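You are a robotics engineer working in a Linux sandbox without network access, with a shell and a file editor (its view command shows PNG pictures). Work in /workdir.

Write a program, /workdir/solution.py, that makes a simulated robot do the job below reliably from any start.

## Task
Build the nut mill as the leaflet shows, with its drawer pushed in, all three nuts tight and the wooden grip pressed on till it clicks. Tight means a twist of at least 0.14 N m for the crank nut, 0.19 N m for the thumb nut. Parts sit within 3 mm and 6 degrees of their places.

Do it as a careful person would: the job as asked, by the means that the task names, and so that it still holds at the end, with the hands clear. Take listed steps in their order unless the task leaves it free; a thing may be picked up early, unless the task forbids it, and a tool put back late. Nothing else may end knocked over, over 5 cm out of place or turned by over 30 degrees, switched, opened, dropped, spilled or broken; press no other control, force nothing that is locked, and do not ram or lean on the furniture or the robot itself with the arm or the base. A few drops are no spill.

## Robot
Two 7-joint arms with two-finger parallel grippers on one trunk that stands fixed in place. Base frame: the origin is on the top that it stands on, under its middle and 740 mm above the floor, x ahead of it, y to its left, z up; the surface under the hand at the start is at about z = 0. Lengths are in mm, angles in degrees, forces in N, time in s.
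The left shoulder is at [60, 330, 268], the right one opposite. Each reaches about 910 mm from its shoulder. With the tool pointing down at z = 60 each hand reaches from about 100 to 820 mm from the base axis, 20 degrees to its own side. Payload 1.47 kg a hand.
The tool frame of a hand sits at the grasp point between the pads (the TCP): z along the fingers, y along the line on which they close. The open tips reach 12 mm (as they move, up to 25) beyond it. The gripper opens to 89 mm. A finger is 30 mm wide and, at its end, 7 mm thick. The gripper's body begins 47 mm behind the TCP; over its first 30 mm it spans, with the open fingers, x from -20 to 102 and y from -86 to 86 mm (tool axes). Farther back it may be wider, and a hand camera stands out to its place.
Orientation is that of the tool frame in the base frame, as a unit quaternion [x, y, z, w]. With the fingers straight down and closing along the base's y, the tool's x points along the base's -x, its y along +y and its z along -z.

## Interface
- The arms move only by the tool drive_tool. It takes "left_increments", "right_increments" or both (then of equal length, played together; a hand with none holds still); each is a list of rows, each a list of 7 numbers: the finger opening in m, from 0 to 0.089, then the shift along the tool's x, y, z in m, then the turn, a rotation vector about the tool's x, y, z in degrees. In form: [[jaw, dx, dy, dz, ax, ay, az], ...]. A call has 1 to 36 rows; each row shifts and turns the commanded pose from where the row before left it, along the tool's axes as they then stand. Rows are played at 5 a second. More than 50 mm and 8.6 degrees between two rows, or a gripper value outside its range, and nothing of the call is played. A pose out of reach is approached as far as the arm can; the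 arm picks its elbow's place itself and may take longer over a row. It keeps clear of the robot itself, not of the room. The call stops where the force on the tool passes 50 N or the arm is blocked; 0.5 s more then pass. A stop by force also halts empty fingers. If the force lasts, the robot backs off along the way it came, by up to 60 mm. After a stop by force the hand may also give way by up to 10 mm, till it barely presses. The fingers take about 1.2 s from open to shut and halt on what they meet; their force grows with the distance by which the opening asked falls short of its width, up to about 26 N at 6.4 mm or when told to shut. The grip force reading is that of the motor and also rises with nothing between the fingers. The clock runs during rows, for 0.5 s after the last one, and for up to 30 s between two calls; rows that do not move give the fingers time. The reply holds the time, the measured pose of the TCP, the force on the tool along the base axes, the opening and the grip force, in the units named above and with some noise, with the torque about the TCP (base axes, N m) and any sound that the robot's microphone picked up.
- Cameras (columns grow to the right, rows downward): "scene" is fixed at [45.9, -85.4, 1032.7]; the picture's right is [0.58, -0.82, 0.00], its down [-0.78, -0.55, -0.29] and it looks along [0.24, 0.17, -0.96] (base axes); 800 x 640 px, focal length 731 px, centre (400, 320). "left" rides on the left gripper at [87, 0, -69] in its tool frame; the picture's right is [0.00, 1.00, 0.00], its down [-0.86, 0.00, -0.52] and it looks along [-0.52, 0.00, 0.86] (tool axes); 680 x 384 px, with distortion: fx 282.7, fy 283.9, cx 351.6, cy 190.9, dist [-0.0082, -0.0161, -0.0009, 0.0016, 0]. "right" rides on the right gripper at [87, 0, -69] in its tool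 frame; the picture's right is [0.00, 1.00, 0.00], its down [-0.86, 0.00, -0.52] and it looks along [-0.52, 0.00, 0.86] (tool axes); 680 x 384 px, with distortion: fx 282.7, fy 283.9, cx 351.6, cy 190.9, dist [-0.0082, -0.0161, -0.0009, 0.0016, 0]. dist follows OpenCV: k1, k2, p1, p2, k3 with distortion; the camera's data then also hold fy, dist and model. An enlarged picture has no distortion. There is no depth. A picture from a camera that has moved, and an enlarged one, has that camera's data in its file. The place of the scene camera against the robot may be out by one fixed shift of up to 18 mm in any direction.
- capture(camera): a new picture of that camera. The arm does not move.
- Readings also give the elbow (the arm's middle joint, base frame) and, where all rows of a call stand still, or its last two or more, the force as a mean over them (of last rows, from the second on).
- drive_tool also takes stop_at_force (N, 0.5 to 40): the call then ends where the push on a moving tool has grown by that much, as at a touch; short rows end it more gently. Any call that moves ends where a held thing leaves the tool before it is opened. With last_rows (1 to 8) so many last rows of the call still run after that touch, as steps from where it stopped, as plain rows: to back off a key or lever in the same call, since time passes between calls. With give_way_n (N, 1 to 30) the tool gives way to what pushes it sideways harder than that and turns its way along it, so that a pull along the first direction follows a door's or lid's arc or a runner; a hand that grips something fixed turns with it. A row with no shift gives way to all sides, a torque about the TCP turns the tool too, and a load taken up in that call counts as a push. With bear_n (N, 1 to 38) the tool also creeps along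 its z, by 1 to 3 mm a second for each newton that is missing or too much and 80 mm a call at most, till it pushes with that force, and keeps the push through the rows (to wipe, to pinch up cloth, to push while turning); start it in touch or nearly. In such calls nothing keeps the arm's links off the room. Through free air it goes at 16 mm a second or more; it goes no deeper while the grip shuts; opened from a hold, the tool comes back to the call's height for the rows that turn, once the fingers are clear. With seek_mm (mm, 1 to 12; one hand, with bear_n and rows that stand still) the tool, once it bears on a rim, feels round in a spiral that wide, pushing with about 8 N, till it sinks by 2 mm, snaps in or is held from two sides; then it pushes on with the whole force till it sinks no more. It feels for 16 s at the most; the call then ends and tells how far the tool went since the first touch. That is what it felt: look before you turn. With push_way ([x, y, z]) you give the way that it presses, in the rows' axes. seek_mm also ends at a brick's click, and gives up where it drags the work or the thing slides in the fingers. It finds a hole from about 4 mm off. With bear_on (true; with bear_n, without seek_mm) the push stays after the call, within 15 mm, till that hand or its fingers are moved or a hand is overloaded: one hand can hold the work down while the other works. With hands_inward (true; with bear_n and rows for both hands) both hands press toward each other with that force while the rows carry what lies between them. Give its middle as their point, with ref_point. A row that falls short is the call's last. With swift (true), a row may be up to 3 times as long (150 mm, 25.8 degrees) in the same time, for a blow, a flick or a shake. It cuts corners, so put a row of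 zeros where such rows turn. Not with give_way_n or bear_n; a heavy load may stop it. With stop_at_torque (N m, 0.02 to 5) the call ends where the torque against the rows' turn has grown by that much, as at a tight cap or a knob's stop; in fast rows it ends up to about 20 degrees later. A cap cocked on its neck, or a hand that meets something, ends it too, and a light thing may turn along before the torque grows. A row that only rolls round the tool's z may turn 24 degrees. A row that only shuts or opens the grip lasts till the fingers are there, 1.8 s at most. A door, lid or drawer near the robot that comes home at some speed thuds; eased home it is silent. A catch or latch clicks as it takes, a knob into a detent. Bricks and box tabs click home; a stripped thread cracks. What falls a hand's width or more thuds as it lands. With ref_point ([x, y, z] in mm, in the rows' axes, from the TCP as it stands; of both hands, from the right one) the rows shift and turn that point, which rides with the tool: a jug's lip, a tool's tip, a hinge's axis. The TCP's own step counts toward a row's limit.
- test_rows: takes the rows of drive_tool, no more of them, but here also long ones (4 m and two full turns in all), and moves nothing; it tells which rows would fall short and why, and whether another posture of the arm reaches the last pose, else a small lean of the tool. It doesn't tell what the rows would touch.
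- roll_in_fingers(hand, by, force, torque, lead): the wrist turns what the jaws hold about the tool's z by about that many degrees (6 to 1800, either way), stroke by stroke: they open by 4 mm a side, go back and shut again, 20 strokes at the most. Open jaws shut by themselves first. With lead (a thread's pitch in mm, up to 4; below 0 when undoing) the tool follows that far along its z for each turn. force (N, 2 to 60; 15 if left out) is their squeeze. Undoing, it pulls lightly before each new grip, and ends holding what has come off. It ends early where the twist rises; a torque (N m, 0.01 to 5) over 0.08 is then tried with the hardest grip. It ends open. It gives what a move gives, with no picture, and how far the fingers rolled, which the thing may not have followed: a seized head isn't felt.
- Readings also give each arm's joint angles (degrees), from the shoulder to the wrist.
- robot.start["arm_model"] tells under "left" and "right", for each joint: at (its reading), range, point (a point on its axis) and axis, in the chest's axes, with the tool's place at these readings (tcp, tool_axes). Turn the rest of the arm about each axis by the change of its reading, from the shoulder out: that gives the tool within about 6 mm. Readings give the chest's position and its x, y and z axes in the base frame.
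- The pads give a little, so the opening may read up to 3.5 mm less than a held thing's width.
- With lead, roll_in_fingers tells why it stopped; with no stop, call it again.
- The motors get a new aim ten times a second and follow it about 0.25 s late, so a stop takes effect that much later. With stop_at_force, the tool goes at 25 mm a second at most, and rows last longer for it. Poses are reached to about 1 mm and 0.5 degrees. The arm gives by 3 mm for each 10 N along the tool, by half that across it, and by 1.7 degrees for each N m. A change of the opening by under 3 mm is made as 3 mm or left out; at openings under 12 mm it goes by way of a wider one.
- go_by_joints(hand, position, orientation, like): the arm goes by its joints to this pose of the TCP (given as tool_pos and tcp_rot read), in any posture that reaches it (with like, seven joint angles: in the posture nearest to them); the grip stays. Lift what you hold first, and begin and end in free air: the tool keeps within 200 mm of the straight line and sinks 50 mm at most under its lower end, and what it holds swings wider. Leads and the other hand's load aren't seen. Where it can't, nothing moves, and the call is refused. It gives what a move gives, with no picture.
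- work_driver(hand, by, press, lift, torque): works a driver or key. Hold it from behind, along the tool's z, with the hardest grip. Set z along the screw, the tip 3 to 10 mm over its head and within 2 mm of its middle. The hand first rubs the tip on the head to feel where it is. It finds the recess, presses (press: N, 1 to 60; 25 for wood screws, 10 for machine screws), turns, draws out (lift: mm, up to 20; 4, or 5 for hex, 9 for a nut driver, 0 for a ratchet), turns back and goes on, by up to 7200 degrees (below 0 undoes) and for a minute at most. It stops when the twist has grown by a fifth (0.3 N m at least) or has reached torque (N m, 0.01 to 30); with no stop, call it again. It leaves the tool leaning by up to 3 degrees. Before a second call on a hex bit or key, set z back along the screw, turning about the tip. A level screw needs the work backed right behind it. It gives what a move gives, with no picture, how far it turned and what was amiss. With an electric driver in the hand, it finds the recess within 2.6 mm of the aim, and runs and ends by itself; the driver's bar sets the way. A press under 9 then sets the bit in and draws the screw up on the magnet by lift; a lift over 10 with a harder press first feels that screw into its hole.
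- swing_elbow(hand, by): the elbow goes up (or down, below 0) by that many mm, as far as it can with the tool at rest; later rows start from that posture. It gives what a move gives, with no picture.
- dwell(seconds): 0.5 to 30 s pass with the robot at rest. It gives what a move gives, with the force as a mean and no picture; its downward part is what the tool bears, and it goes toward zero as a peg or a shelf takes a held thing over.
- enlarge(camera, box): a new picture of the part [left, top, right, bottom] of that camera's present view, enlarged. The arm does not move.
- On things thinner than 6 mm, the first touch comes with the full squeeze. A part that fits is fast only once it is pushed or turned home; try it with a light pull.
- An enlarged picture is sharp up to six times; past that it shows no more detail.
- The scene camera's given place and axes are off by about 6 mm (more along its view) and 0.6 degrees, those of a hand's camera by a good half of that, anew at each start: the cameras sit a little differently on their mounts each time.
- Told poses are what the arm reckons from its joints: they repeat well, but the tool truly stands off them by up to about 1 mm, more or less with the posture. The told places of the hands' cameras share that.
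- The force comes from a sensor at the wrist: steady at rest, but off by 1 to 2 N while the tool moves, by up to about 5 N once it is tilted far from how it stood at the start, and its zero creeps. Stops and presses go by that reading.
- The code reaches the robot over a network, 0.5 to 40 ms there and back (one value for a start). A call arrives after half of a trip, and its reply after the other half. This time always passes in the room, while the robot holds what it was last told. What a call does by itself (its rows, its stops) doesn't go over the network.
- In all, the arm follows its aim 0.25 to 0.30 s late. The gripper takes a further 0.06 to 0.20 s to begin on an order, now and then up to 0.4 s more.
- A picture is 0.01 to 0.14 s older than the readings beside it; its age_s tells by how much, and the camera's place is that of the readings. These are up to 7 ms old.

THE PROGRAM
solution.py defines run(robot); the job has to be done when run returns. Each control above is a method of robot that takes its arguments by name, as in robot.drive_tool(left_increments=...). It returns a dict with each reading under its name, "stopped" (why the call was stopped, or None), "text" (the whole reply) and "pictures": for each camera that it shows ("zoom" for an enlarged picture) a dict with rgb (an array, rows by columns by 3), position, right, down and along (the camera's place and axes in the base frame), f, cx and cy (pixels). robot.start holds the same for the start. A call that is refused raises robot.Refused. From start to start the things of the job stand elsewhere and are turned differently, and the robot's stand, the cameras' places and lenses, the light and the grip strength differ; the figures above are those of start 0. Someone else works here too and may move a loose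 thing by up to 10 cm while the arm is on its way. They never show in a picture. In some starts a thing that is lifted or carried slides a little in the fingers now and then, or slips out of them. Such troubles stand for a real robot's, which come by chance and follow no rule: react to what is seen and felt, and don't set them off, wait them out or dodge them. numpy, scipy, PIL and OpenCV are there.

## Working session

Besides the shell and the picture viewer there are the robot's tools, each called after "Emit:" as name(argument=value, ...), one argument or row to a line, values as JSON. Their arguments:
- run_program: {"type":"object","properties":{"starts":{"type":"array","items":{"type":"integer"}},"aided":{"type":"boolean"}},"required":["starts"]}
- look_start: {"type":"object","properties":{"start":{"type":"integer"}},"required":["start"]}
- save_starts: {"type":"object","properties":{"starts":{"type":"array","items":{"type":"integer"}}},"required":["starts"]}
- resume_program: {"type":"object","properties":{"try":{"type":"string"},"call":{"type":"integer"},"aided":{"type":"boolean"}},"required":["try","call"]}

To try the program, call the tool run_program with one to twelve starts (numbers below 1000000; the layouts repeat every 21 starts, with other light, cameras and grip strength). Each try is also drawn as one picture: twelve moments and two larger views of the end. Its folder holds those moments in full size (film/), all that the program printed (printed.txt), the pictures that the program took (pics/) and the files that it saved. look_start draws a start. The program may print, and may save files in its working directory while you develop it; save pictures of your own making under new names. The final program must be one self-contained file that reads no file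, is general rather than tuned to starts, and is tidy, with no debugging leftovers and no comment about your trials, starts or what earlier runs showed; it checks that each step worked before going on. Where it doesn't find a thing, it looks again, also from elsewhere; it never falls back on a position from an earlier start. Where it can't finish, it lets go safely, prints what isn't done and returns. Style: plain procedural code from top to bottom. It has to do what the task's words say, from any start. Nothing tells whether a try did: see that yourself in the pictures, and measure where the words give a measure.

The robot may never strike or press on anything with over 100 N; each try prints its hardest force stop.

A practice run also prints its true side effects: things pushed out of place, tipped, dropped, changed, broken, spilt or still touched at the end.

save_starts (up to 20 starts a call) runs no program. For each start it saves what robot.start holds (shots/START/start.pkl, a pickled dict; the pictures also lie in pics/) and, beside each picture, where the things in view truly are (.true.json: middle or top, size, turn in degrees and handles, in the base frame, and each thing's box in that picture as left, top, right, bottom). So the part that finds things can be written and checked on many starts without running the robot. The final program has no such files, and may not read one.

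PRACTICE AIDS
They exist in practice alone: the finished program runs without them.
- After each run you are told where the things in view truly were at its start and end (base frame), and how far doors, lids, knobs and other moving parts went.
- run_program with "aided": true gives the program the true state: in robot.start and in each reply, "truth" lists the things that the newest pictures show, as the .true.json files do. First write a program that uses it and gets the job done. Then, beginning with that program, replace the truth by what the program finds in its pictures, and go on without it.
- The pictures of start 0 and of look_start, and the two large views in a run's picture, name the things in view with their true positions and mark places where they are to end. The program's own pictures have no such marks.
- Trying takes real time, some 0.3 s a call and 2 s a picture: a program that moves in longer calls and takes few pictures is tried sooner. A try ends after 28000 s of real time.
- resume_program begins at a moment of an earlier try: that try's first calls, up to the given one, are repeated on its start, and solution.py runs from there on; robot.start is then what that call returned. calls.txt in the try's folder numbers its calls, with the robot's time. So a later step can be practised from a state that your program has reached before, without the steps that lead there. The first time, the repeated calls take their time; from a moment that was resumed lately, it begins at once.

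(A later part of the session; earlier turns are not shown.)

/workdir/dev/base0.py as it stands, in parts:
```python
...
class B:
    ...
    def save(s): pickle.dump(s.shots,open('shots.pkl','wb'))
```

```bash
cd /workdir; python3 - <<'E'
import pickle,numpy as np
np.set_printoptions(precision=2,suppress=True,linewidth=200)
S=pickle.load(open('runs/007_start10/shots.pkl','rb'))
for i in list(range(0,6))+list(range(21,41))+[51,52,53,78,79,80,87,88,89,90]:
    s=S[i];p=s['pic']; R=np.array([p['right'],p['down'],p['along']]).T
    T=R@np.array([[0,-.8558,-.5173],[1,0,0],[0,-.5173,.8558]]).T
    print(i,s['tag'],s['pose'][0],p['position']-T@[86.7,0,-68.3],T[:2,2]*57.3,s['pose'][1][:2,2]*57.3,p['age_s'])
E
sed -n 1,22p runs/007*/calls.txt | tr '\n' ';'
```

```text
0 full [450.8 244.7 260.3] [450.03 245.23 259.95] [-0.11  0.02] [-0.11  0.04] 0.033
1 mill [450.8 244.7 260.3] [450.03 245.23 259.95] [-0.11  0.02] [-0.11  0.04] 0.03
2 seat [450.8 244.7 260.3] [450.03 245.23 259.95] [-0.11  0.02] [-0.11  0.04] 0.026
3 full [450.9 244.9 260.6] [450.34 245.51 260.65] [-0.01  0.03] [0.   0.16] 0.033
4 mill [450.9 244.9 260.6] [450.34 245.51 260.65] [-0.01  0.03] [0.   0.16] 0.03
5 seat [450.9 244.9 260.6] [450.34 245.51 260.65] [-0.01  0.03] [0.   0.16] 0.05
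21 full [451.2 245.1 189.8] [450.79 245.93 189.53] [ 0.07 -0.17] [ 0.15 -0.21] 0.048
22 mill [451.2 245.1 189.8] [450.79 245.93 189.53] [ 0.07 -0.17] [ 0.15 -0.21] 0.055
23 seat [451.2 245.1 189.8] [450.79 245.93 189.53] [ 0.07 -0.17] [ 0.15 -0.21] 0.041
24 post [451.2 245.1 189.8] [450.8  245.93 189.53] [ 0.08 -0.17] [ 0.15 -0.21] 0.038
25 post [451.2 245.1 189.8] [450.8  245.93 189.53] [ 0.08 -0.17] [ 0.15 -0.21] 0.024
26 full [451.  244.8 189.8] [450.47 245.44 189.62] [-0.14  0.13] [-0.13  0.19] 0.045
27 mill [451.  244.8 189.8] [450.47 245.44 189.62] [-0.14  0.13] [-0.13  0.19] 0.041
28 seat [451.  244.8 189.8] [450.47 245.44 189.62] [-0.14  0.13] [-0.13  0.19] 0.028
29 post [451.  244.8 189.8] [450.48 245.44 189.62] [-0.14  0.13] [-0.13  0.19] 0.024
30 post [451.  244.8 189.8] [450.48 245.44 189.62] [-0.14  0.13] [-0.13  0.19] 0.054
31 full [450.4 245.5 190.2] [449.83 245.88 190.43] [-0.24  0.18] [-0.16  0.17] 0.036
32 mill [450.4 245.5 190.2] [449.83 245.88 190.43] [-0.24  0.18] [-0.16  0.17] 0.033
33 seat [450.4 245.5 190.2] [449.83 245.88 190.43] [-0.24  0.18] [-0.16  0.17] 0.029
34 post [450.4 245.5 190.2] [449.83 245.89 190.43] [-0.24  0.19] [-0.16  0.17] 0.026
35 post [450.4 245.5 190.2] [449.83 245.89 190.43] [-0.24  0.19] [-0.16  0.17] 0.056
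36 full [451.2 244.6 190. ] [450.75 245.45 190.03] [-0.3  -0.08] [-0.26 -0.02] 0.053
37 mill [451.2 244.6 190. ] [450.75 245.45 190.03] [-0.3  -0.08] [-0.26 -0.02] 0.049
38 seat [451.2 244.6 190. ] [450.75 245.45 190.03] [-0.3  -0.08] [-0.26 -0.02] 0.036
39 post [451.2 244.6 190. ] [450.75 245.45 190.03] [-0.3  -0.08] [-0.26 -0.02] 0.042
40 post [451.2 244.6 190. ] [450.74 245.45 190.03] [-0.31 -0.08] [-0.26 -0.02] 0.029
51 burr ring [452.6 431.6 114.2] [451.93 432.3  114.03] [-0.09 -0.12] [ 0. -0.] 0.033
52 burr ring [451.5 431.8 114.1] [451.08 432.61 114.27] [-0.31 -0.03] [-0.36  0.07] 0.03
53 burr ring [452.5 431.8 114.3] [451.89 432.26 114.53] [-0.03 -0.18] [ 0.13 -0.22] 0.027
78 cone shaft [427.1  26.6 184.4] [426.59  27.08 184.57] [0.11 0.15] [0.18 0.19] 0.046
79 shaft tip [427.1  26.6 184.4] [426.59  27.08 184.57] [0.11 0.15] [0.18 0.19] 0.043
80 shaft foot [427.1  26.6 184.4] [426.59  27.08 184.57] [0.11 0.15] [0.18 0.19] 0.039
87 fingers [300.1 -61.3 260.4] [299.63 -60.25 260.17] [-0.03 -0.03] [0. 0.] 0.028
88 fingers [300.1 -61.3 260.4] [299.63 -60.35 260.17] [-0.03 -0.03] [0. 0.] 0.05
89 fingers [300.1 -61.3 260.3] [299.53 -60.35 260.07] [-0.03 -0.03] [0. 0.] 0.038
90 fingers [300.1 -61.3 260.3] [299.52 -60.35 260.07] [-0.04 -0.03] [0. 0.] 0.026
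1 0.8 s drive_tool;2 8.6 s drive_tool;3 10.0 s drive_tool;4 12.6 s drive_tool;5 12.6 s capture;6 12.6 s enlarge;7 12.7 s enlarge;8 15.2 s drive_tool;9 15.3 s capture;10 15.3 s enlarge;11 15.3 s enlarge;12 17.9 s drive_tool;13 17.9 s capture;14 17.9 s enlarge;15 18.0 s enlarge;16 20.6 s drive_tool;17 20.6 s capture;18 20.6 s enlarge;19 20.6 s enlarge;20 23.2 s drive_tool;21 23.2 s capture;22 23.2 s enlarge;
```

```bash
cd /workdir; cat > dev/meas.py <<'E'
import pickle,numpy as np,cv2,sys
from scipy.spatial.transform import Rotation as Rot
np.set_printoptions(precision=2,suppress=True,linewidth=200)
S=pickle.load(open('/workdir/runs/007_start10/shots.pkl','rb')); X=np.load('/workdir/dev/cal10.npy')
def view(i,x=X):
    p=S[i]['pic']; R=np.array([p['right'],p['down'],p['along']]).T; u,s,v=np.linalg.svd(R); R=u@v
    return dict(rgb=p['rgb'],eye=np.array(p['position'])+R@x[:3],axes=R@Rot.from_rotvec(x[3:6],degrees=True).as_matrix(),f=p['f'],cx=p['cx']-.5,cy=p['cy']-.5)
def proj(v,P):
    q=(P-v['eye'])@v['axes']; return np.stack([v['cx']+v['f']*q[...,0]/q[...,2],v['cy']+v['f']*q[...,1]/q[...,2]],-1)
def rect(v,o,a,b,ra,rb,s,tick=10,gain=1.7):
    A,B=np.meshgrid(np.arange(ra[0],ra[1],1/s),np.arange(rb[1],rb[0],-1/s))
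    uv=proj(v,np.array(o)+A[...,None]*a+B[...,None]*b).astype('f4')
    im=np.clip(cv2.remap(v['rgb'][:,:,::-1],uv[...,0],uv[...,1],cv2.INTER_CUBIC)*gain,0,255).astype('u1')
    for t in np.arange(np.ceil(ra[0]/tick)*tick,ra[1],tick):
        for w in np.arange(np.ceil(rb[0]/tick)*tick,rb[1],tick): cv2.circle(im,(int(round((t-ra[0])*s)),int(round((rb[1]-w)*s))),1,(0,255,255),-1)
        cv2.putText(im,'%g'%t,(int((t-ra[0])*s)-6,10),0,.33,(0,255,255),1)
    for w in np.arange(np.ceil(rb[0]/tick)*tick,rb[1],tick): cv2.putText(im,'%g'%w,(0,int((rb[1]-w)*s)+3),0,.33,(0,255,255),1)
    return im
def ax(yaw): c,s=np.cos(np.radians(yaw)),np.sin(np.radians(yaw)); return np.array([c,s,0]),np.array([-s,c,0]),np.array([0,0,1.])
E
python3 - <<'E'
import sys; sys.path.insert(0,'dev')
from meas import *
x,y,z=ax(-82); c=np.array([451,245,0.])
a=[rect(view(i),c+z*60,x,y,(-90,90),(-75,75),4) for i in (22,10)]
b=rect(view(44),c-y*55,x,z,(-90,90),(-5,70),8,5)
cv2.imwrite('dev/m.png',np.vstack([np.hstack(a),b]))
E
```

```text
(no output)
```

View /workdir/dev/m.png

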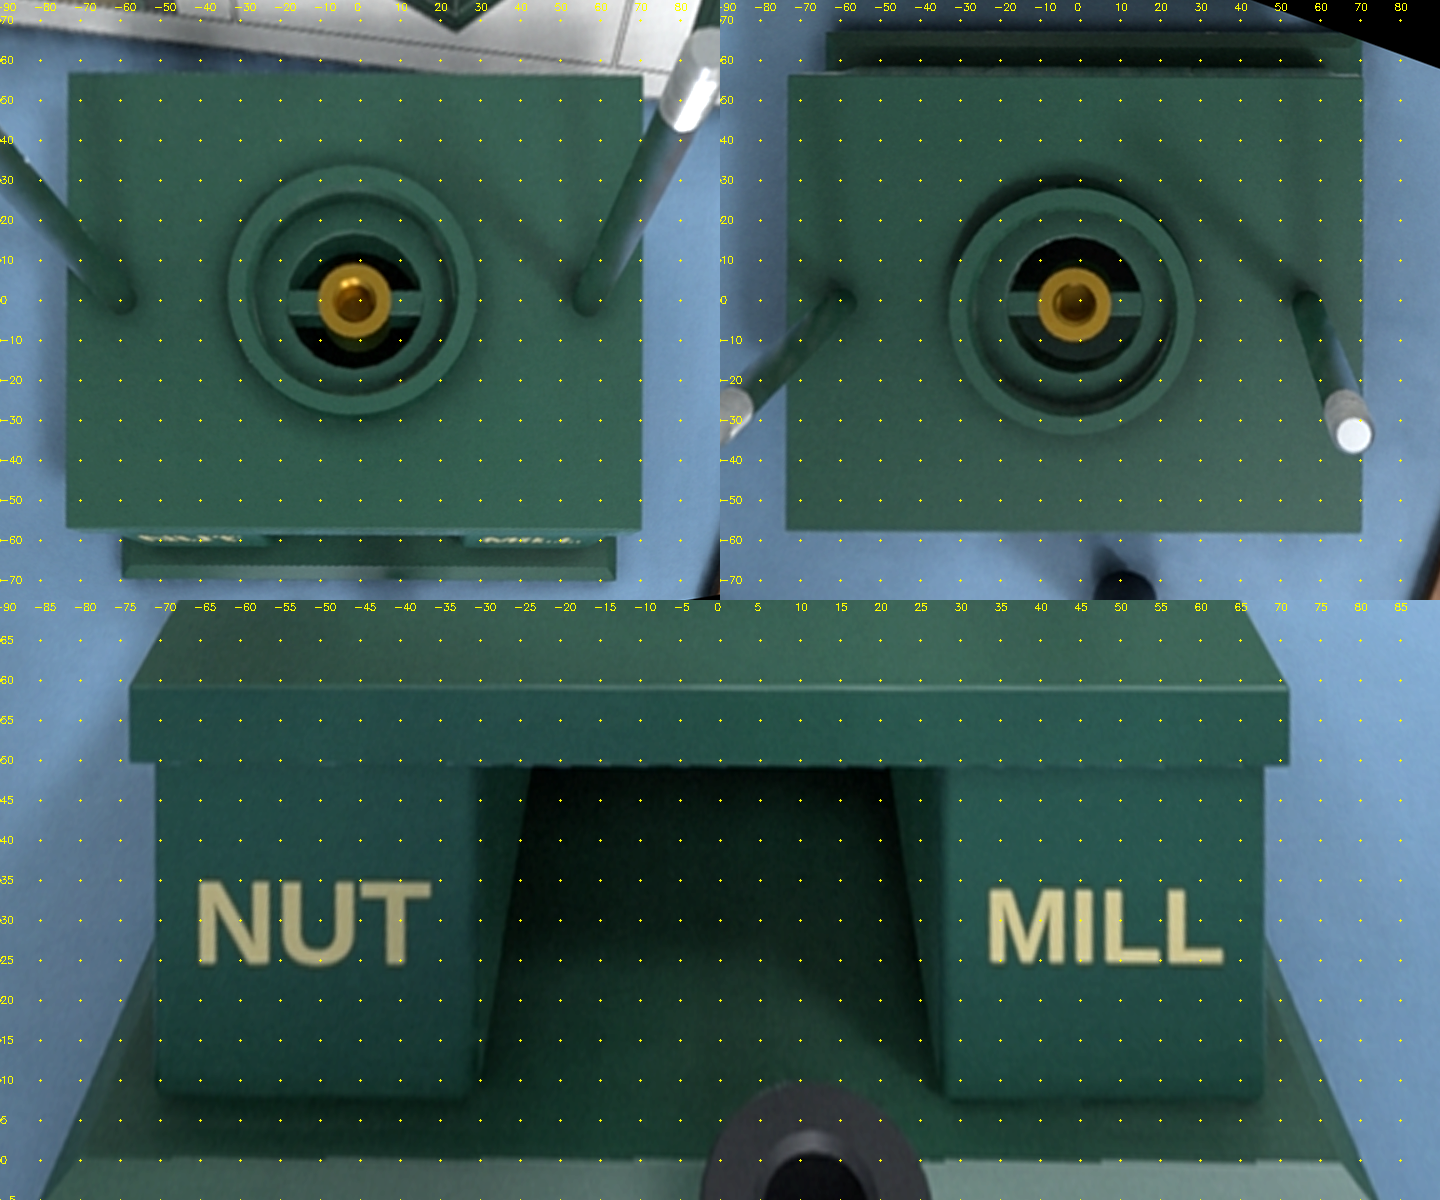

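```bash
cd /workdir; mkdir -p src; cat > src/10_geometry.py <<'E'
# ---------------------------------------------------------------------------------------------
# Poses (4 x 4 matrices; mm and degrees)
# ---------------------------------------------------------------------------------------------

def wrap(angle):
    return (angle + 180) % 360 - 180


def spin(vector):
    """Rotation matrix of a rotation vector."""
    return cv2.Rodrigues(np.radians(np.asarray(vector, float)))[0]


def spin_of(matrix):
    """Rotation vector of a rotation matrix."""
    return Rotation.from_matrix(matrix).as_rotvec(degrees=True)


def pose_at(place=(0, 0, 0), axes=np.eye(3)):
    pose = np.eye(4)
    pose[:3, :3], pose[:3, 3] = axes, place
    return pose


def flat_pose(x, y, z=0, yaw=0):
    return pose_at((x, y, z), spin((0, 0, yaw)))


def turned(vector):
    return pose_at(axes=spin(vector))


def inverse(pose):
    return pose_at(-pose[:3, :3].T @ pose[:3, 3], pose[:3, :3].T)


def shifted(pose, shift):
    """The pose moved along the base's axes."""
    return pose_at(pose[:3, 3] + shift, pose[:3, :3])


def carry(pose, points):
    return np.asarray(points, float) @ pose[:3, :3].T + pose[:3, 3]


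def bearing(vector):
    return np.degrees(np.arctan2(vector[1], vector[0]))


def angle_between(a, b):
    return np.degrees(np.arctan2(np.linalg.norm(np.cross(a, b)), np.dot(a, b)))


def shortest_turn(a, b):
    """Rotation vector that takes direction a to direction b."""
    axis = np.cross(a, b)
    return axis / max(np.linalg.norm(axis), 1e-9) * angle_between(a, b)


def gap_between(a, b):
    """Level distance between the origins of two poses."""
    return np.linalg.norm(a[:2, 3] - b[:2, 3])


E
cat > src/20_shapes.py <<'E'
# ---------------------------------------------------------------------------------------------
# Shapes: solids that hide things, and edges (point, tangent) that show in pictures
# ---------------------------------------------------------------------------------------------

def rim(radius, z, x=0, y=0):
    a = np.linspace(0, 2 * np.pi, int(np.clip(radius * 4, 24, 90)), endpoint=False)
    c, s, o = np.cos(a), np.sin(a), np.zeros_like(a)
    return np.c_[x + radius * c, y + radius * s, z + o, -s, c, o]


def seam(a, b):
    a, b = np.array(a, float), np.array(b, float)
    length = np.linalg.norm(b - a)
    count = int(np.clip(length / 2, 5, 40))
    points = a + np.outer(np.linspace(0.08, 0.92, count), b - a)
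    return np.c_[points, np.tile((b - a) / length, (count, 1))]


def frame(x0, x1, y0, y1, z):
    corners = [(x0, y0, z), (x1, y0, z), (x1, y1, z), (x0, y1, z)]
    return np.vstack([seam(corners[i - 1], corners[i]) for i in range(4)])


def block(x0, x1, y0, y1, z0, z1):
    return {'low': np.array([x0, y0, z0], float), 'high': np.array([x1, y1, z1], float)}


def lathe(outer, inner=None, x=0, y=0, outline=True):
    """A turned solid; its profiles are (radius, z) from the foot up."""
    outer = np.array(outer, float)
    radius = outer[:, 0].max()
    solid = block(x - radius, x + radius, y - radius, y + radius, outer[0, 1], outer[-1, 1])
    inner = np.array([(-1, 0)] if inner is None else inner, float)
    return dict(solid, outer=outer, inner=inner, axis=np.array([x, y]), outline=outline)


def shape(solids, edges=()):
    return {'solids': solids, 'edges': np.vstack([np.zeros((0, 6)), *edges]),
            'low': np.min([s['low'] for s in solids], 0),
            'high': np.max([s['high'] for s in solids], 0)}


def buried(form, points, skin=0.2):
    """Which points lie deeper than skin inside the shape."""
    inside = np.zeros(len(points), bool)
    near = np.flatnonzero(((points > form['low'] + skin) & (points < form['high'] - skin)).all(1))
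    for solid in form['solids']:
        p = points[near]
        hit = near[((p > solid['low'] + skin) & (p < solid['high'] - skin)).all(1)]
        if 'outer' in solid:
            p = points[hit]
            r = np.linalg.norm(p[:, :2] - solid['axis'], axis=1)
            outer, inner = (np.interp(p[:, 2], solid[k][:, 1], solid[k][:, 0]) for k in ('outer', 'inner'))
            hit = hit[(r < outer - skin) & (r > inner + skin)]
        inside[hit] = True
    return inside


def hidden(points, eye, things, skin=0.2):
    """Which points any of the (shape, pose) pairs hides from the eye."""
    covered = np.zeros(len(points), bool)
    for form, pose in things:
        back = inverse(pose)
        start = carry(back, points)
        way = carry(back, eye) - start
        way[np.abs(way) < 1e-9] = 1e-9
        a, b = (form['low'] + min(skin, 0) - start) / way, (form['high'] - min(skin, 0) - start) / way
        enter, leave = np.minimum(a, b).max(1).clip(0), np.maximum(a, b).min(1).clip(max=1)
        rays = np.flatnonzero((leave > enter) & ~covered)
        steps = enter[rays, None] + (leave - enter)[rays, None] * np.linspace(0.08, 1, 28) ** 2
        probes = start[rays, None] + steps[..., None] * way[rays, None]
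        covered[rays] = buried(form, probes.reshape(-1, 3), skin).reshape(steps.shape).any(1)
    return covered


def outlines(form, eye):
    """Edges along which the turned solids curve away from an eye (in the shape's axes)."""
    edges = []
    for solid in form['solids']:
        if solid.get('outline'):
            across = eye[:2] - solid['axis']
            for (r0, z0), (r1, z1) in zip(solid['outer'], solid['outer'][1:]):
                if z1 - z0 > 2:
                    lean = (r0 + (r1 - r0) / (z1 - z0) * (eye[2] - z0)) / np.linalg.norm(across)
                    for side in (-1, 1) if abs(lean) < 0.95 else ():
                        a = np.radians(bearing(across)) + side * np.arccos(lean)
                        way = np.array([np.cos(a), np.sin(a)])
                        edges.append(seam([*solid['axis'] + r0 * way, z0], [*solid['axis'] + r1 * way, z1]))
    return edges


E
cat > src/30_fitting.py <<'E'
# ---------------------------------------------------------------------------------------------
# Fitting shapes to pictures
# ---------------------------------------------------------------------------------------------

def project(view, points):
    """Pixels and depths of points."""
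    q = (np.asarray(points, float) - view['pose'][:3, 3]) @ view['pose'][:3, :3]
    depth = np.maximum(q[..., 2], 1e-3)
    return view['centre'] + view['f'] * q[..., :2] / depth[..., None], depth


def onto_level(view, pixels, z=0):
    """Where the rays of pixels meet the level z."""
    flat = (np.asarray(pixels, float) - view['centre']) / view['f']
    rays = np.concatenate([flat, np.ones_like(flat[..., :1])], -1) @ view['pose'][:3, :3].T
    eye = view['pose'][:3, 3]
    return eye + rays * (z - eye[2]) / np.minimum(rays[..., 2:], -1e-3)


def in_picture(view, pixels, border=2):
    size = np.array(view['rgb'].shape[1::-1])
    return ((pixels >= border) & (pixels <= size - 1 - border)).all(-1)


def sample(image, pixels):
    """Image values at an array (rows by columns by 2) of pixels."""
    grid = np.ascontiguousarray(pixels, np.float32)
    return cv2.remap(image, grid, None, cv2.INTER_LINEAR, borderMode=cv2.BORDER_REPLICATE)


def slopes(view, blur):
    """The picture's colour gradient as a tensor (xx, xy, yy), in contrast per edge."""
    blur = 2 ** (round(2 * np.log2(max(blur, 1))) / 2)
    if blur not in view['slopes']:
        tone = cv2.GaussianBlur(np.sqrt(view['rgb'] / view['light'] + 0.01).astype(np.float32), (0, 0), blur)
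        tone = 2.5 * tone - 1.5 * tone.mean(2, keepdims=True)
        gx, gy = (cv2.Scharr(tone, -1, *d) * np.float32(2.5 * blur / 32) for d in ((1, 0), (0, 1)))
        view['slopes'][blur] = np.dstack([(gx * gx).mean(2), (gx * gy).mean(2), (gy * gy).mean(2)])
    return view['slopes'][blur]


def edge_strength(view, pixels, normals, blur):
    """Contrast across edges, from 0 to 1; pixels has a row for each normal."""
    xx, xy, yy = np.moveaxis(sample(slopes(view, blur), pixels), -1, 0)
    nx, ny = normals[:, :1], normals[:, 1:]
    across = (xx * nx * nx + 2 * xy * nx * ny + yy * ny * ny).clip(0)
    return (np.sqrt(across) - 1.5 * np.sqrt((xx + yy - across).clip(0))).clip(0)


def visible_edges(form, pose, view, others=()):
    """The shape's edge points that the view shows, with their pixels, normals and depths."""
    eye = view['pose'][:3, 3]
    edges = np.vstack([form['edges'], *outlines(form, carry(inverse(pose), eye))])
    points = carry(pose, edges[:, :3])
    pixels, depth = project(view, points)
    along = (project(view, points + 0.1 * edges[:, 3:] @ pose[:3, :3].T)[0] - pixels) * depth[:, None] / view['f']
    length = np.linalg.norm(along, axis=1)
    keep = in_picture(view, pixels, 4) & (length > 0.02) & (depth > 20)
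    keep[keep] = ~hidden(points[keep], eye, [(form, pose), *others])
    keep[keep] = ~hidden(points[keep], eye, view['screens'], -1.5)
    return points[keep], pixels[keep], along[keep, ::-1] * [1, -1] / length[keep, None], depth[keep]


def edge_misses(form, pose, view, span, others=()):
    """For each edge point: itself, the way in space across it, the picture's offset, and a weight."""
    points, pixels, normals, depth = visible_edges(form, pose, view, others)
    if len(points) < 3:
        return np.zeros((0, 3)), np.zeros((0, 3)), np.zeros(0), np.zeros(0)
    scale = view['f'] / depth
    span = max(span, 2 / np.median(scale))
    steps = np.linspace(-1.5 * span, 1.5 * span, 37)
    probes = pixels[:, None] + steps[:, None] * (normals * scale[:, None])[:, None]
    strength = edge_strength(view, probes, normals, span * np.median(scale) / 8)
    left, mid, right = strength[:, :-2], strength[:, 1:-1], strength[:, 2:]
    worth = ((mid > left) & (mid >= right)) * mid / (mid + 0.06) * np.exp(-(steps[1:-1] / span) ** 2)
    pick = np.arange(len(points)), worth.argmax(1)
    bend = np.minimum(left[pick] - 2 * mid[pick] + right[pick], -1e-9)
    offset = steps[1:-1][pick[1]] + (steps[1] - steps[0]) * ((left[pick] - right[pick]) / (2 * bend)).clip(-1, 1)
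    slant = (normals * (pixels - view['centre'])).sum(1) / view['f']
    weight = (worth[pick] > 0) * mid[pick] ** 2 / (mid[pick] ** 2 + 0.03 ** 2)
    return points, np.c_[normals, -slant] @ view['pose'][:3, :3].T, offset, weight


def fit(form, pose, views, play, spans=(2, 1, 0.6, 0.4, 0.3), others=()):
    """Draws the shape onto the pictures' edges.

    play tells how far it may shift along and turn about the base's axes (six standard deviations).
    Gives the pose and the share of its edges that the pictures bear out.
    """
    play, moved, match = np.maximum(play, 1e-4), np.zeros(6), 0.0
    for span in spans:
        points, ways, offset, weight = map(np.concatenate, zip(*(
            edge_misses(form, pose, view, span, others) for view in views)))
        if len(points) < 12:
            return pose, 0.0
        rates = np.c_[ways, np.radians(np.cross(points - pose[:3, 3], ways))]
        step, miss = robust_step(rates, offset, weight, span, play, moved)
        moved += step
        pose = pose_at(pose[:3, 3] + step[:3], spin(step[3:]) @ pose[:3, :3])
        match = np.mean(weight * np.exp(-(miss / max(spans[-1], 0.3)) ** 2))
    return pose, match


def robust_step(rates, offset, weight, span, play, moved):
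    """Least squares that discounts stray edges and leans on the play; gives the step and what is left."""
    step = np.zeros(len(play))
    for width in (span, span / 2, span / 3, span / 3):
        trust = weight / (1 + ((offset - rates @ step) / width) ** 2) ** 2 * 300 / len(offset)
        step = np.linalg.solve(rates.T @ (trust[:, None] * rates) + np.diag(play ** -2.0),
                               rates.T @ (trust * offset) - moved / play ** 2)
    return step, offset - rates @ step


def sweep(form, poses, views, shifts, grain, others=()):
    """The best of the poses, each tried at all the shifts (about grain apart), and its score."""
    best, found = -1.0, poses[0]
    for pose in poses:
        total, count = np.zeros(len(shifts)), 8
        for view in views:
            points, _, normals, depth = visible_edges(form, pose, view, others)
            if len(points) > 8:
                some = slice(None, None, len(points) // 200 + 1)
                pixels = project(view, points[some, None] + shifts)[0]
                strength = edge_strength(view, pixels, normals[some], 0.6 * grain * view['f'] / np.median(depth))
                total += (strength / (strength + 0.06) * in_picture(view, pixels)).sum(0)
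                count += len(pixels)
        if total.max() / count > best:
            best, found = total.max() / count, shifted(pose, shifts[total.argmax()])
    return found, best


def level_grid(reach, grain):
    steps = np.arange(-round(reach / grain), round(reach / grain) + 1) * grain
    return np.array([(x, y, 0) for x in steps for y in steps if np.hypot(x, y) <= reach + grain / 2], float)


E
cat > src/00_head.py <<'E'
"""Builds the nut mill."""

import cv2
import numpy as np
from scipy.spatial.transform import Rotation


E
cat > dev/m2.py <<'E'
import sys; sys.path.insert(0,'/workdir/dev')
for f in ('00_head','10_geometry','20_shapes','30_fitting'): exec(open(f'/workdir/src/{f}.py').read())
import meas
from meas import S,rect,ax
def V(i,x=None):
    v=meas.view(i) if x is None else meas.view(i,x)
    return dict(rgb=v['rgb'],pose=pose_at(v['eye'],v['axes']),f=v['f'],centre=np.array([v['cx'],v['cy']]),slopes={},light=np.float32(130),screens=[],eye=v['eye'],axes=v['axes'],cx=v['cx'],cy=v['cy'])
def draw(form,pose,v,others=(),s=1.5,gain=1.7):
    im=cv2.resize(np.clip(v['rgb'][:,:,::-1]*gain,0,255).astype('u1'),None,fx=s,fy=s,interpolation=cv2.INTER_CUBIC)
    for p in visible_edges(form,pose,v,others)[1]: cv2.circle(im,tuple(np.round(((p+.5)*s-.5)*16).astype(int)),16,(0,0,255),-1,cv2.LINE_AA,4)
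    return im
def peaks(E,A,B,n=10):
    from scipy.ndimage import maximum_filter
    I=np.argwhere((E==maximum_filter(E,7))); I=sorted(I,key=lambda i:-E[tuple(i)])[:n]
    return ' '.join('(%.1f,%.1f|%.2f)'%(A[i[0]],B[i[1]],E[tuple(i)]) for i in I)
def emap(views,pose,mk,A,B,n=10):
    e0=mk(A[0],B[0]); ea=mk(A[0]+1,B[0])-e0; eb=mk(A[0],B[0]+1)-e0
    E=np.zeros((len(A),len(B)))
    for v in views:
        P=carry(pose,e0[:,:3]); px,d=project(v,P); al=project(v,P+.1*e0[:,3:]@pose[:3,:3].T)[0]-px; nr=al[:,::-1]*[1,-1]/np.linalg.norm(al,axis=1)[:,None]
        for i,a in enumerate(A):
            Q=carry(pose,e0[:,None,:3]+ea[:,None,:3]*(a-A[0])+eb[:,None,:3]*(B-B[0])[None,:,None]); px=project(v,Q)[0]
            s=edge_strength(v,px,nr,1)*in_picture(v,px); E[i]+=(s/(s+.1)).mean(0)/len(views)
    return peaks(E,A,B,n)
def circ(r,z):
    a=np.linspace(0,6.283,72); return np.c_[r*np.cos(a),r*np.sin(a),z+0*a,-np.sin(a),np.cos(a),0*a]
E
python3 - <<'E'
import sys; sys.path.insert(0,'dev')
from m2 import *
R=np.arange
def tags(t): return [V(i) for i,s in enumerate(S) if s['tag']==t]
for t,c,r,z,rr,zr in [('seat',(450,246),9,60,(3,34),(52,68)),('brass hopper',(326,568),42,52,(20,46),(-3,56)),('burr ring',(453,432),21,24,(14,27),(-3,28)),('long spacer',(314,343),10,60,(3,12),(55,63)),('thumb nut',(238,358),11,18,(8,15),(-2,20)),('knurled collar',(261,258),13.5,15,(4,16),(-2,18)),('crank nut',(270,165),9,18,(7,13),(-2,20)),('nylon bush',(166,93),12,10,(4,14),(-2,13)),('shaft tip',(428,26),2,135,(1,7),(110,138)),('shaft foot',(428,26),14.5,20,(3,17),(8,55)),('post',(459.1,187.6),3,146,(2,6),(130,149)),('post',(442.9,303.4),3,146,(2,6),(130,149))]:
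    vs=tags(t); f=shape([block(0,.1,0,.1,0,.1)],[rim(r,z)])
    if t=='post': vs=vs[0::2] if c[1]<200 else vs[1::2]
    p,s=sweep(f,[flat_pose(*c)],vs,level_grid(3,.3),.3)
    p,m=fit(f,p,vs,[3,3,3,0,0,0],(1,.6,.4,.3))
    print(t,p[:3,3],'%.2f %.2f'%(s,m)); p[2,3]=0
    print('    ',emap(vs,p,circ,R(*rr,.1),R(*zr,.1),9))
E
```

```text
seat [450.19 246.24   1.07] 0.74 0.85
     (9.1,61.1|0.75) (16.9,60.9|0.52) (5.5,61.1|0.52) (4.5,60.0|0.52) (4.9,58.8|0.46) (30.0,67.0|0.36) (25.7,67.1|0.36) (7.1,66.7|0.33) (3.7,56.4|0.31)
brass hopper [326.26 569.3   -0.88] 0.54 0.49
     (41.7,49.0|0.67) (40.5,50.8|0.54) (37.3,55.4|0.30) (25.5,-3.0|0.30) (21.5,5.5|0.23) (40.0,37.9|0.21) (39.3,35.0|0.19) (39.0,39.1|0.19) (33.8,16.2|0.19)
burr ring [452.88 432.18   0.09] 0.29 0.32
     (20.3,21.0|0.38) (23.8,19.6|0.33) (23.3,20.9|0.29) (23.0,16.9|0.29) (21.4,23.7|0.27) (22.0,18.3|0.24) (15.5,-2.2|0.20) (25.5,13.1|0.15) (19.2,27.0|0.15)
long spacer [313.58 343.57  -2.84] 0.20 0.47
     (9.8,56.5|0.39) (4.4,55.6|0.38) (5.3,57.4|0.33) (7.1,61.1|0.23)
thumb nut [237.67 359.32  -2.37] 0.26 0.47
     (12.5,12.6|0.32) (10.9,15.6|0.29) (11.3,14.9|0.27) (14.5,8.8|0.16) (14.9,8.0|0.15) (12.2,-1.0|0.12) (13.2,1.2|0.11) (13.3,1.6|0.11) (13.0,0.6|0.11)
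knurled collar [260.   258.89  -3.18] 0.28 0.72
     (6.3,11.7|0.55) (5.8,10.3|0.53) (13.5,11.8|0.49) (10.4,4.5|0.16) (9.8,3.1|0.15) (4.3,15.5|0.15) (9.5,17.9|0.14) (5.3,-1.8|0.13) (14.0,-1.8|0.13)
crank nut [269.4  166.08  -2.27] 0.25 0.52
     (9.0,15.6|0.29) (10.9,12.5|0.25) (10.7,13.6|0.22) (12.9,7.7|0.10) (7.2,18.7|0.10) (10.2,-1.7|0.10) (11.0,0.7|0.09) (10.4,18.8|0.07) (12.8,6.2|0.07)
nylon bush [165.89  93.79  -2.8 ] 0.22 0.50
     (5.5,6.7|0.31) (11.9,7.0|0.30) (5.1,5.8|0.27) (11.4,7.6|0.24) (6.3,7.5|0.23) (8.5,12.5|0.15) (4.8,8.1|0.14) (13.9,3.0|0.13) (11.9,-2.0|0.13)
shaft tip [428.75  26.35   0.39] 0.18 0.29
     (2.0,135.4|0.14) (4.7,115.9|0.10) (3.1,110.9|0.09) (2.9,124.9|0.09) (3.0,133.7|0.08) (5.1,113.5|0.08) (4.4,129.1|0.07) (4.8,128.0|0.07) (3.2,115.2|0.07)
shaft foot [427.46  27.42  -1.94] 0.20 0.32
     (6.0,39.6|0.22) (14.5,16.9|0.22) (14.6,17.3|0.22) (5.1,40.6|0.18) (5.3,37.1|0.14) (5.8,43.2|0.14) (13.8,9.6|0.10) (13.6,8.7|0.09) (5.1,44.9|0.09)
post [457.16 187.93   0.98] 0.10 0.18
     (2.3,130.2|0.16) (5.6,140.8|0.12) (3.9,144.9|0.10) (4.0,135.5|0.10) (3.9,135.0|0.10) (3.5,133.5|0.09) (3.1,147.0|0.09) (4.1,144.3|0.08) (4.1,143.2|0.08)
post [441.7  303.86  -1.07] 0.13 0.24
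     (3.3,131.3|0.18) (2.5,130.0|0.16) (4.7,141.7|0.15) (4.3,142.3|0.14) (3.9,143.1|0.13) (3.0,144.8|0.12) (4.9,135.6|0.11) (3.9,133.0|0.10) (4.9,132.9|0.10)
```

```bash
cd /workdir; python3 - <<'E'
import sys; sys.path.insert(0,'dev')
import numpy as np
x=np.load('dev/cal10.npy'); x[:3]+=2.7*np.array([0,.5173,-.8558]); np.save('dev/cal10.npy',x); print(x)
from m2 import *
R=np.arange
def tags(t): return [V(i) for i,s in enumerate(S) if s['tag']==t]
for t,c,rs,rr,zr in [('seat',(450,246),[(9,63.8),(5.5,63.8),(30,69.8)],(3,34),(54,72)),('brass hopper',(326,569),[(42,52),(40.7,52)],(20,46),(-2,56)),('burr ring',(453,432),[(20.3,24),(23.3,24)],(14,27),(-2,26)),('long spacer',(313.5,343.5),[(9.8,59.5),(5.3,60)],(3,12),(-2,63)),('thumb nut',(237.7,359.3),[(10.9,18)],(8,15),(-2,20)),('knurled collar',(260,259),[(13.5,15),(6.3,15)],(4,16),(-2,18)),('crank nut',(269.4,166),[(9,18)],(7,13),(-2,20)),('nylon bush',(166,93.8),[(11.9,9.5),(6.3,10)],(4,14),(-2,13)),('shaft tip',(428.7,26.3),[(2,135)],(1,7),(105,138)),('shaft foot',(427.5,27.4),[(14.5,19.6),(6,42.3)],(3,17),(5,55)),('post',(457.2,187.9),[(3,146)],(2,6),(130,149)),('post',(441.7,303.8),[(3,146)],(2,6),(130,149))]:
    vs=tags(t); f=shape([block(0,.1,0,.1,0,.1)],[rim(*a) for a in rs])
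    if t=='post': vs=vs[0::2] if c[1]<200 else vs[1::2]
    out=[]
    for v in vs:
        p,s=sweep(f,[flat_pose(*c)],[v],level_grid(3,.2),.2)
        p,m=fit(f,p,[v],[3,3,0,0,0,0],(.6,.4,.3))
        out.append('%s %.2f'%(p[:2,3]-c,m)); v['pose'][:2,3]-=p[:2,3]-c
    print(t,*out)
    print('    ',emap(vs,flat_pose(*c),circ,R(*rr,.1),R(*zr,.1),10))
E
```

```text
[-2.18913128e+00 -7.56505115e-01  2.70425715e+00 -8.66137211e-02
  1.55813830e-01 -6.51358417e-02 -2.68706876e-06]
seat [-0.06  0.18] 0.77 [0.27 0.29] 0.76 [0.17 0.26] 0.72 [0.09 0.28] 0.77 [0.17 0.18] 0.75 [0.15 0.13] 0.78 [0.25 0.29] 0.80 [0.26 0.27] 0.78 [0.27 0.13] 0.75 [0.12 0.16] 0.72 [0.25 0.33] 0.75
     (9.1,63.8|0.75) (16.9,63.7|0.53) (5.5,63.9|0.53) (4.5,62.7|0.53) (4.9,61.5|0.47) (30.0,69.7|0.37) (25.7,69.8|0.37) (7.1,69.4|0.33) (3.7,59.2|0.32) (3.9,58.6|0.31)
brass hopper [-0.04 -0.61] 0.67 [-0.44 -0.32] 0.55 [-0.78 -0.06] 0.61
     (42.3,52.0|0.76) (40.7,52.1|0.67) (41.1,54.0|0.63) (24.2,2.4|0.36) (25.7,-1.3|0.36) (21.2,9.0|0.28) (23.7,17.2|0.23) (39.5,40.0|0.23) (39.1,38.3|0.21) (38.8,37.5|0.21)
burr ring [-0.49  0.01] 0.58 [-0.33  0.69] 0.67 [-0.59  0.36] 0.65
     (20.4,23.9|0.61) (23.9,22.9|0.46) (22.9,24.0|0.37) (22.9,19.8|0.31) (15.6,0.8|0.26) (22.0,21.1|0.25) (18.8,19.8|0.15) (18.5,19.0|0.15) (23.9,0.8|0.12) (20.4,13.3|0.12)
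long spacer [-0.26 -0.52] 0.62 [-0.3   0.08] 0.68 [-0.61  0.12] 0.67
     (4.5,59.0|0.62) (9.9,59.3|0.54) (5.2,60.2|0.46) (9.8,0.0|0.29) (7.0,54.4|0.19) (10.1,49.0|0.18) (10.1,51.4|0.16) (7.9,55.0|0.16) (7.6,55.5|0.16) (10.1,31.2|0.15)
thumb nut [-0.3  -0.57] 0.75 [-0.29 -0.05] 0.76 [-0.68  0.03] 0.85
     (11.0,18.0|0.49) (12.7,15.9|0.48) (12.8,4.2|0.18) (14.7,11.5|0.18) (14.7,9.1|0.14) (14.9,9.6|0.14) (13.5,6.1|0.14) (10.4,-1.9|0.11) (9.5,8.5|0.09) (12.1,-0.3|0.08)
knurled collar [ 0.16 -0.99] 0.81 [ 0.28 -0.2 ] 0.94 [0.02 0.15] 0.98
     (5.5,14.2|0.64) (6.3,15.0|0.63) (13.5,15.0|0.59) (6.3,-0.8|0.20) (9.8,6.6|0.18) (10.4,7.9|0.17) (13.5,0.0|0.16) (14.0,1.6|0.15) (5.1,1.8|0.14) (7.5,1.7|0.09)
crank nut [-0.13 -0.71] 0.58 [ 0.24 -0.31] 0.70 [-0.11 -0.12] 0.96
     (9.0,18.0|0.42) (10.8,15.9|0.40) (10.8,4.1|0.14) (12.8,11.4|0.13) (10.3,2.7|0.12) (12.7,9.1|0.10) (11.9,6.9|0.10) (12.4,10.1|0.08) (8.4,-2.0|0.07) (10.1,-2.0|0.07)
nylon bush [-0.82  0.43] 0.79 [-0.19  0.1 ] 0.78 [-0.43  0.56] 0.78
     (5.5,9.2|0.66) (12.0,9.5|0.54) (11.5,10.2|0.42) (6.1,10.5|0.37) (11.9,0.4|0.24) (9.0,2.9|0.17) (11.4,-1.1|0.17) (13.9,6.0|0.16) (6.8,-1.8|0.16) (5.4,1.1|0.16)
shaft tip [-1.85  0.33] 0.53 [-0.93  0.86] 0.76 [-1.17  1.69] 0.98
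     (2.0,135.0|0.44) (3.0,133.5|0.30) (4.7,115.0|0.26) (3.0,124.6|0.18) (5.1,112.7|0.18) (3.0,128.2|0.12) (5.1,109.3|0.12) (3.0,130.4|0.11) (5.1,108.0|0.11) (3.1,129.8|0.11)
shaft foot [-0.13 -0.15] 0.35 [-0.15  0.02] 0.40 [-0.43 -0.27] 0.43
     (6.0,42.3|0.29) (5.1,42.8|0.23) (5.0,42.4|0.23) (14.6,19.9|0.23) (5.8,44.8|0.16) (13.3,9.1|0.12) (13.1,8.3|0.12) (14.0,13.5|0.11) (4.2,37.4|0.11) (13.9,12.4|0.11)
post [0.71 1.12] 0.66 [0.91 0.83] 0.54 [0.81 1.  ] 0.63 [0.82 1.15] 0.73
     (4.0,134.6|0.34) (4.0,144.6|0.34) (3.0,146.0|0.32) (4.1,138.5|0.12) (4.1,141.0|0.12) (4.1,142.3|0.12) (4.1,137.3|0.12) (4.1,139.7|0.11) (2.9,130.8|0.08) (3.3,131.9|0.08)
post [ 0.64 -0.37] 0.63 [ 0.77 -0.5 ] 0.57 [ 0.69 -0.12] 0.54 [0.74 0.01] 0.56
     (4.0,134.6|0.35) (4.0,144.6|0.33) (3.0,146.0|0.29) (4.2,136.1|0.18) (4.1,142.2|0.15) (4.1,139.1|0.13) (4.1,141.0|0.13) (2.0,132.2|0.12) (2.6,130.7|0.08) (5.8,136.5|0.08)
```

```bash
cd /workdir
python3 - <<'E'
import sys; sys.path.insert(0,'dev')
from m2 import *
R=np.arange
def tags(t): return [V(i) for i,s in enumerate(S) if s['tag']==t]
mill=flat_pose(450.2,246.25,0,-82.25)
def lx(x0,x1): return lambda y,z: seam((x0,y,z),(x1,y,z))
def ly(y0,y1): return lambda x,z: seam((x,y0,z),(x,y1,z))
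def lz(z0,z1): return lambda x,y: seam((x,y,z0),(x,y,z1))
vs=tags('mill')+tags('slot')
print('front',emap([V(i) for i in (1,19,22,27,37,42,44)],mill,lx(35,65),R(-70,-50,.1),R(-3,68,.1),8))
print('side',emap([V(i) for i in (1,4,7,13,16,27,32,37)],mill,ly(-50,50),R(65,85,.1),R(-3,68,.1),6))
print('slot',emap(tags('slot'),mill,lz(15,45),R(20,75,.1),R(-60,-48,.1),6))
print('slot',emap(tags('slot'),mill,lz(15,45),R(-75,-20,.1),R(-60,-48,.1),6))
out=[]
x,y,z=ax(-82.25); c=mill[:3,3]
out.append(rect(V(44),c-y*54,x,z,(-90,90),(-5,70),8,5))
x,y,z=ax(9); c=np.array([136,474,38.]); a=rect(V(45),c,y,-x,(-60,60),(-40,40),6,5); b=rect(V(47),c,y,-x,(-60,60),(-40,40),6,5); out.append(np.hstack([a,b]))
x,y,z=ax(142); c=np.array([216,25,10.]); a=rect(V(72),c,x,y,(-60,60),(-20,20),6,5); b=rect(V(74),c,x,y,(-60,60),(-20,20),6,5); out.append(np.hstack([a,b]))
x,y,z=ax(-102); c=np.array([384,36,28.]); out.append(rect(V(75),c,x,y,(-90,90),(-20,20),8,5))
cv2.imwrite('dev/m.png',np.vstack(out))
E
```

```text
front (-65.0,6.0|0.52) (-65.0,1.1|0.48) (-64.7,14.0|0.45) (-60.8,9.0|0.41) (-55.9,28.0|0.36) (-57.0,29.1|0.36) (-56.1,62.0|0.35) (-63.4,37.7|0.34)
side (72.4,62.4|0.50) (71.3,64.2|0.41) (79.5,51.8|0.37) (75.8,56.9|0.32) (74.8,58.5|0.31) (79.5,59.3|0.23)
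slot (69.7,-54.1|0.54) (30.0,-53.1|0.44) (72.1,-52.4|0.35) (73.3,-51.4|0.34) (74.1,-50.8|0.34) (74.9,-50.2|0.34)
slot (-72.2,-48.1|0.35) (-70.1,-52.8|0.34) (-69.4,-54.2|0.27) (-29.5,-54.5|0.27) (-70.9,-50.8|0.26) (-64.1,-54.7|0.26)
```

View /workdir/dev/m.png

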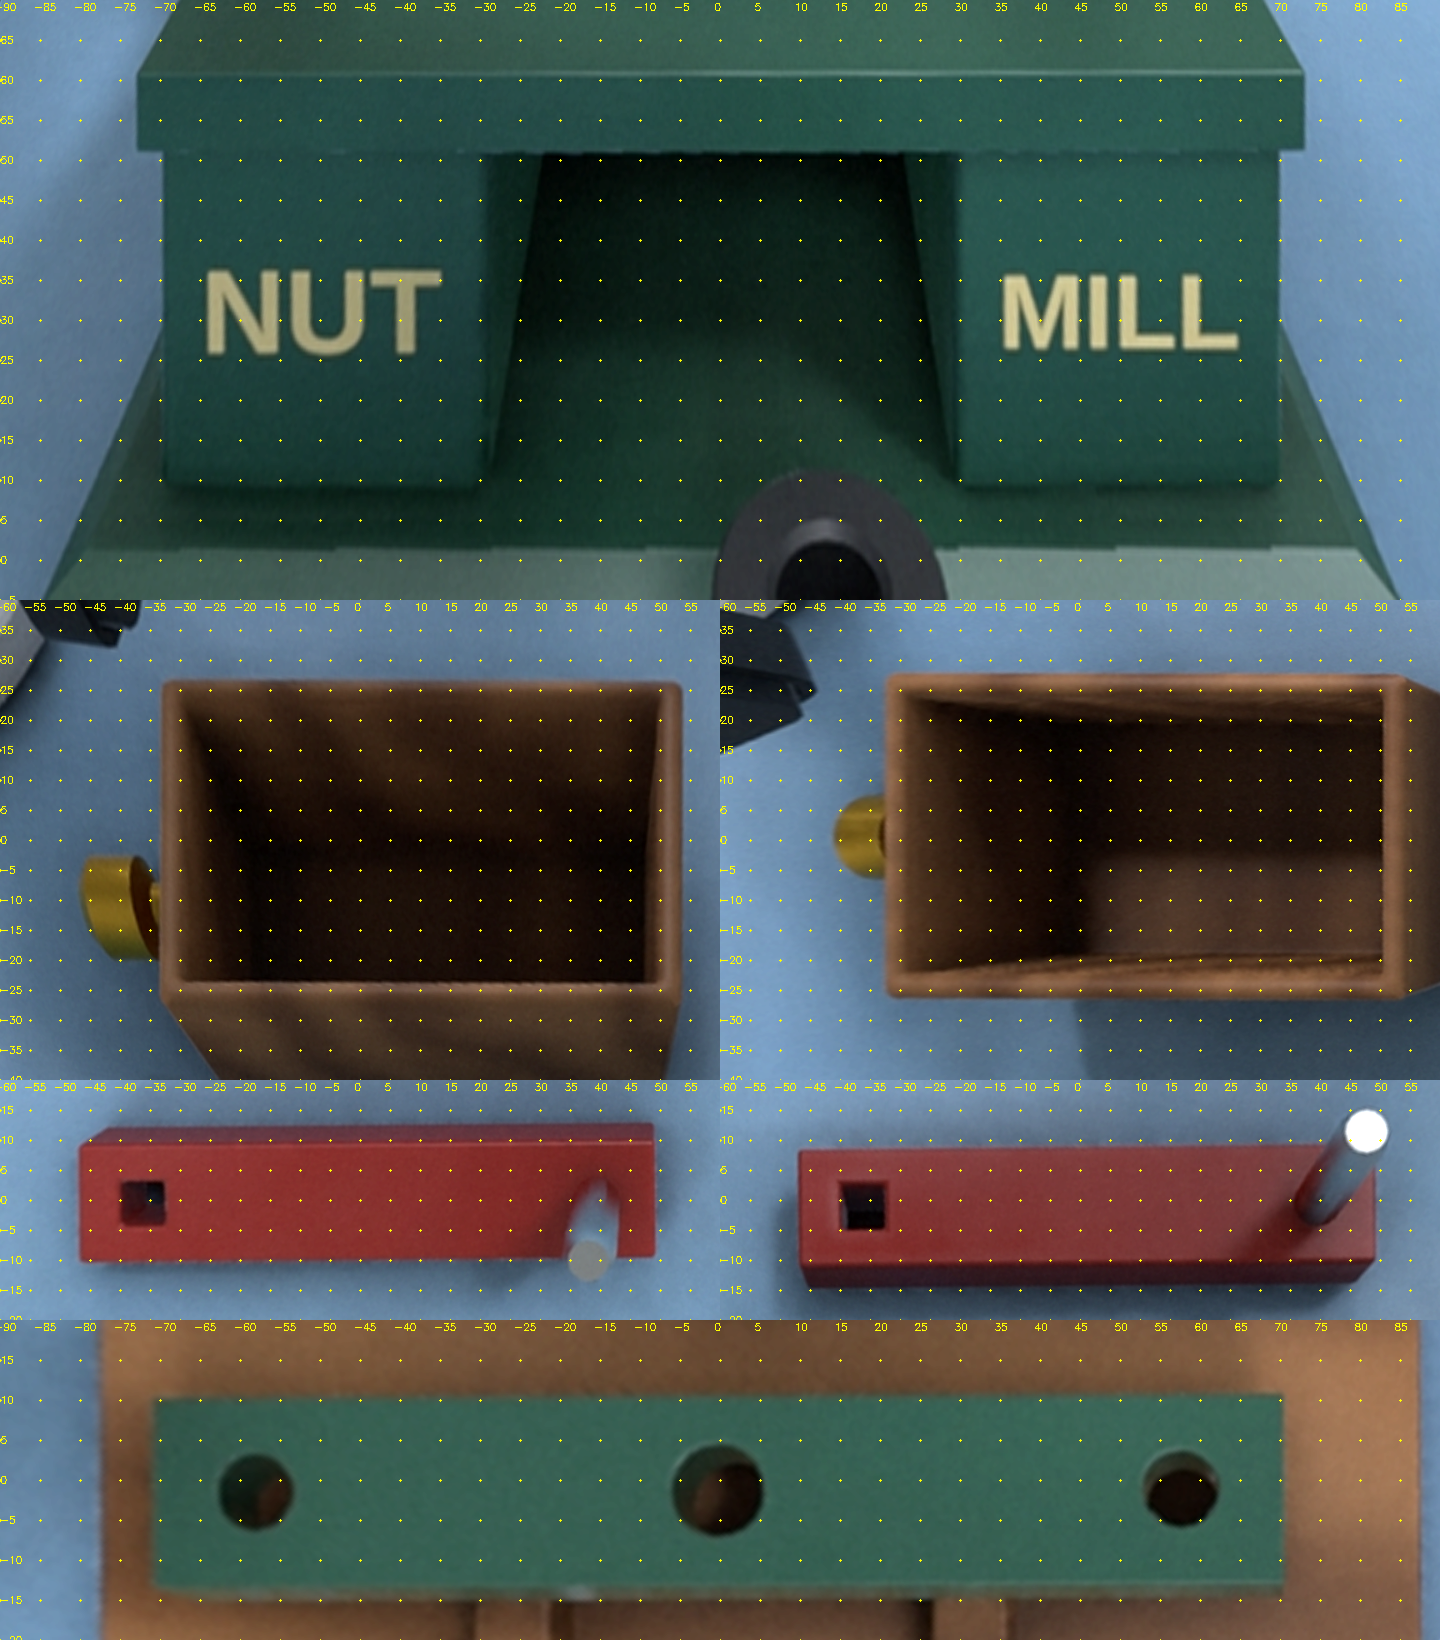

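```bash
cd /workdir; python3 - <<'E'
import sys; sys.path.insert(0,'dev')
from m2 import *
R=np.arange
def side(v,o,a,ra,rb,s,t):
    a=np.array(a,float); d=np.array(o)-v['eye']; b=np.cross(a,d); b/=np.linalg.norm(b); return rect(v,o,a,b,ra,rb,s,t)
out=[]
for i in (67,):
    d=np.array([np.cos(np.radians(10)),np.sin(np.radians(10)),0])
    v=V(i); best=None
    for yaw in range(-180,180,5):
      ax_=spin((0,0,yaw))@spin((0,82.5,0))
      f=shape([lathe([(8,0),(7.6,6),(11.5,17),(13,27),(12,35),(8,40)])],[rim(8,0),rim(8,40)])
      p=pose_at(np.array([224,115.5,12])-20*ax_[:,2],ax_)
      p,s=sweep(f,[p],[V(66),v,V(68)],level_grid(2,.5),.5) if abs(wrap(yaw-10))<20 or abs(wrap(yaw-190))<20 or abs(wrap(yaw-100))<10 else (p,0)
      if best is None or s>best[0]: best=(s,yaw,p)
    p,m=fit(f,best[2],[V(66),v,V(68)],[2,2,2,5,5,5]); print(best[:2],m,p)
    out.append(side(v,p[:3,3],p[:3,2],(-3,45),(-15,15),15,2))
out.append(side(V(50),[326,569,0],[0,0,1],(-3,57),(-45,45),5,5)); out[-1]=np.pad(out[-1],((0,0),(0,420),(0,0)))
a=np.hstack(out)
b=np.hstack([side(V(79),[427,26.7,0],[0,0,1],(105,141),(-10,10),20,2),side(V(85),[427.5,28,0],[0,0,1],(105,141),(-10,10),20,2)])
T=[]
for i in (87,90):
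    v=V(i); Rm=np.array([[0,-.8558,-.5173],[1,0,0],[0,-.5173,.8558]]); x=meas.X
    v['eye']=np.array([86.7,0,-68.3])+Rm@x[:3]; v['axes']=Rm@spin(x[3:6])
    T.append(rect(v,[15,0,0],np.array([0,1,0.]),np.array([0,0,1.]),(-72,72),(-50,30),5,5))
cv2.imwrite('dev/m.png',np.vstack([a,b,np.hstack(T)]))
E
```

```text
(np.float64(0.30664174452736875), -155) 0.20161093997114887 [[ -0.1    0.42  -0.9  242.97]
 [ -0.05  -0.91  -0.42 124.08]
 [ -0.99   0.     0.11   8.97]
 [  0.     0.     0.     1.  ]]
```

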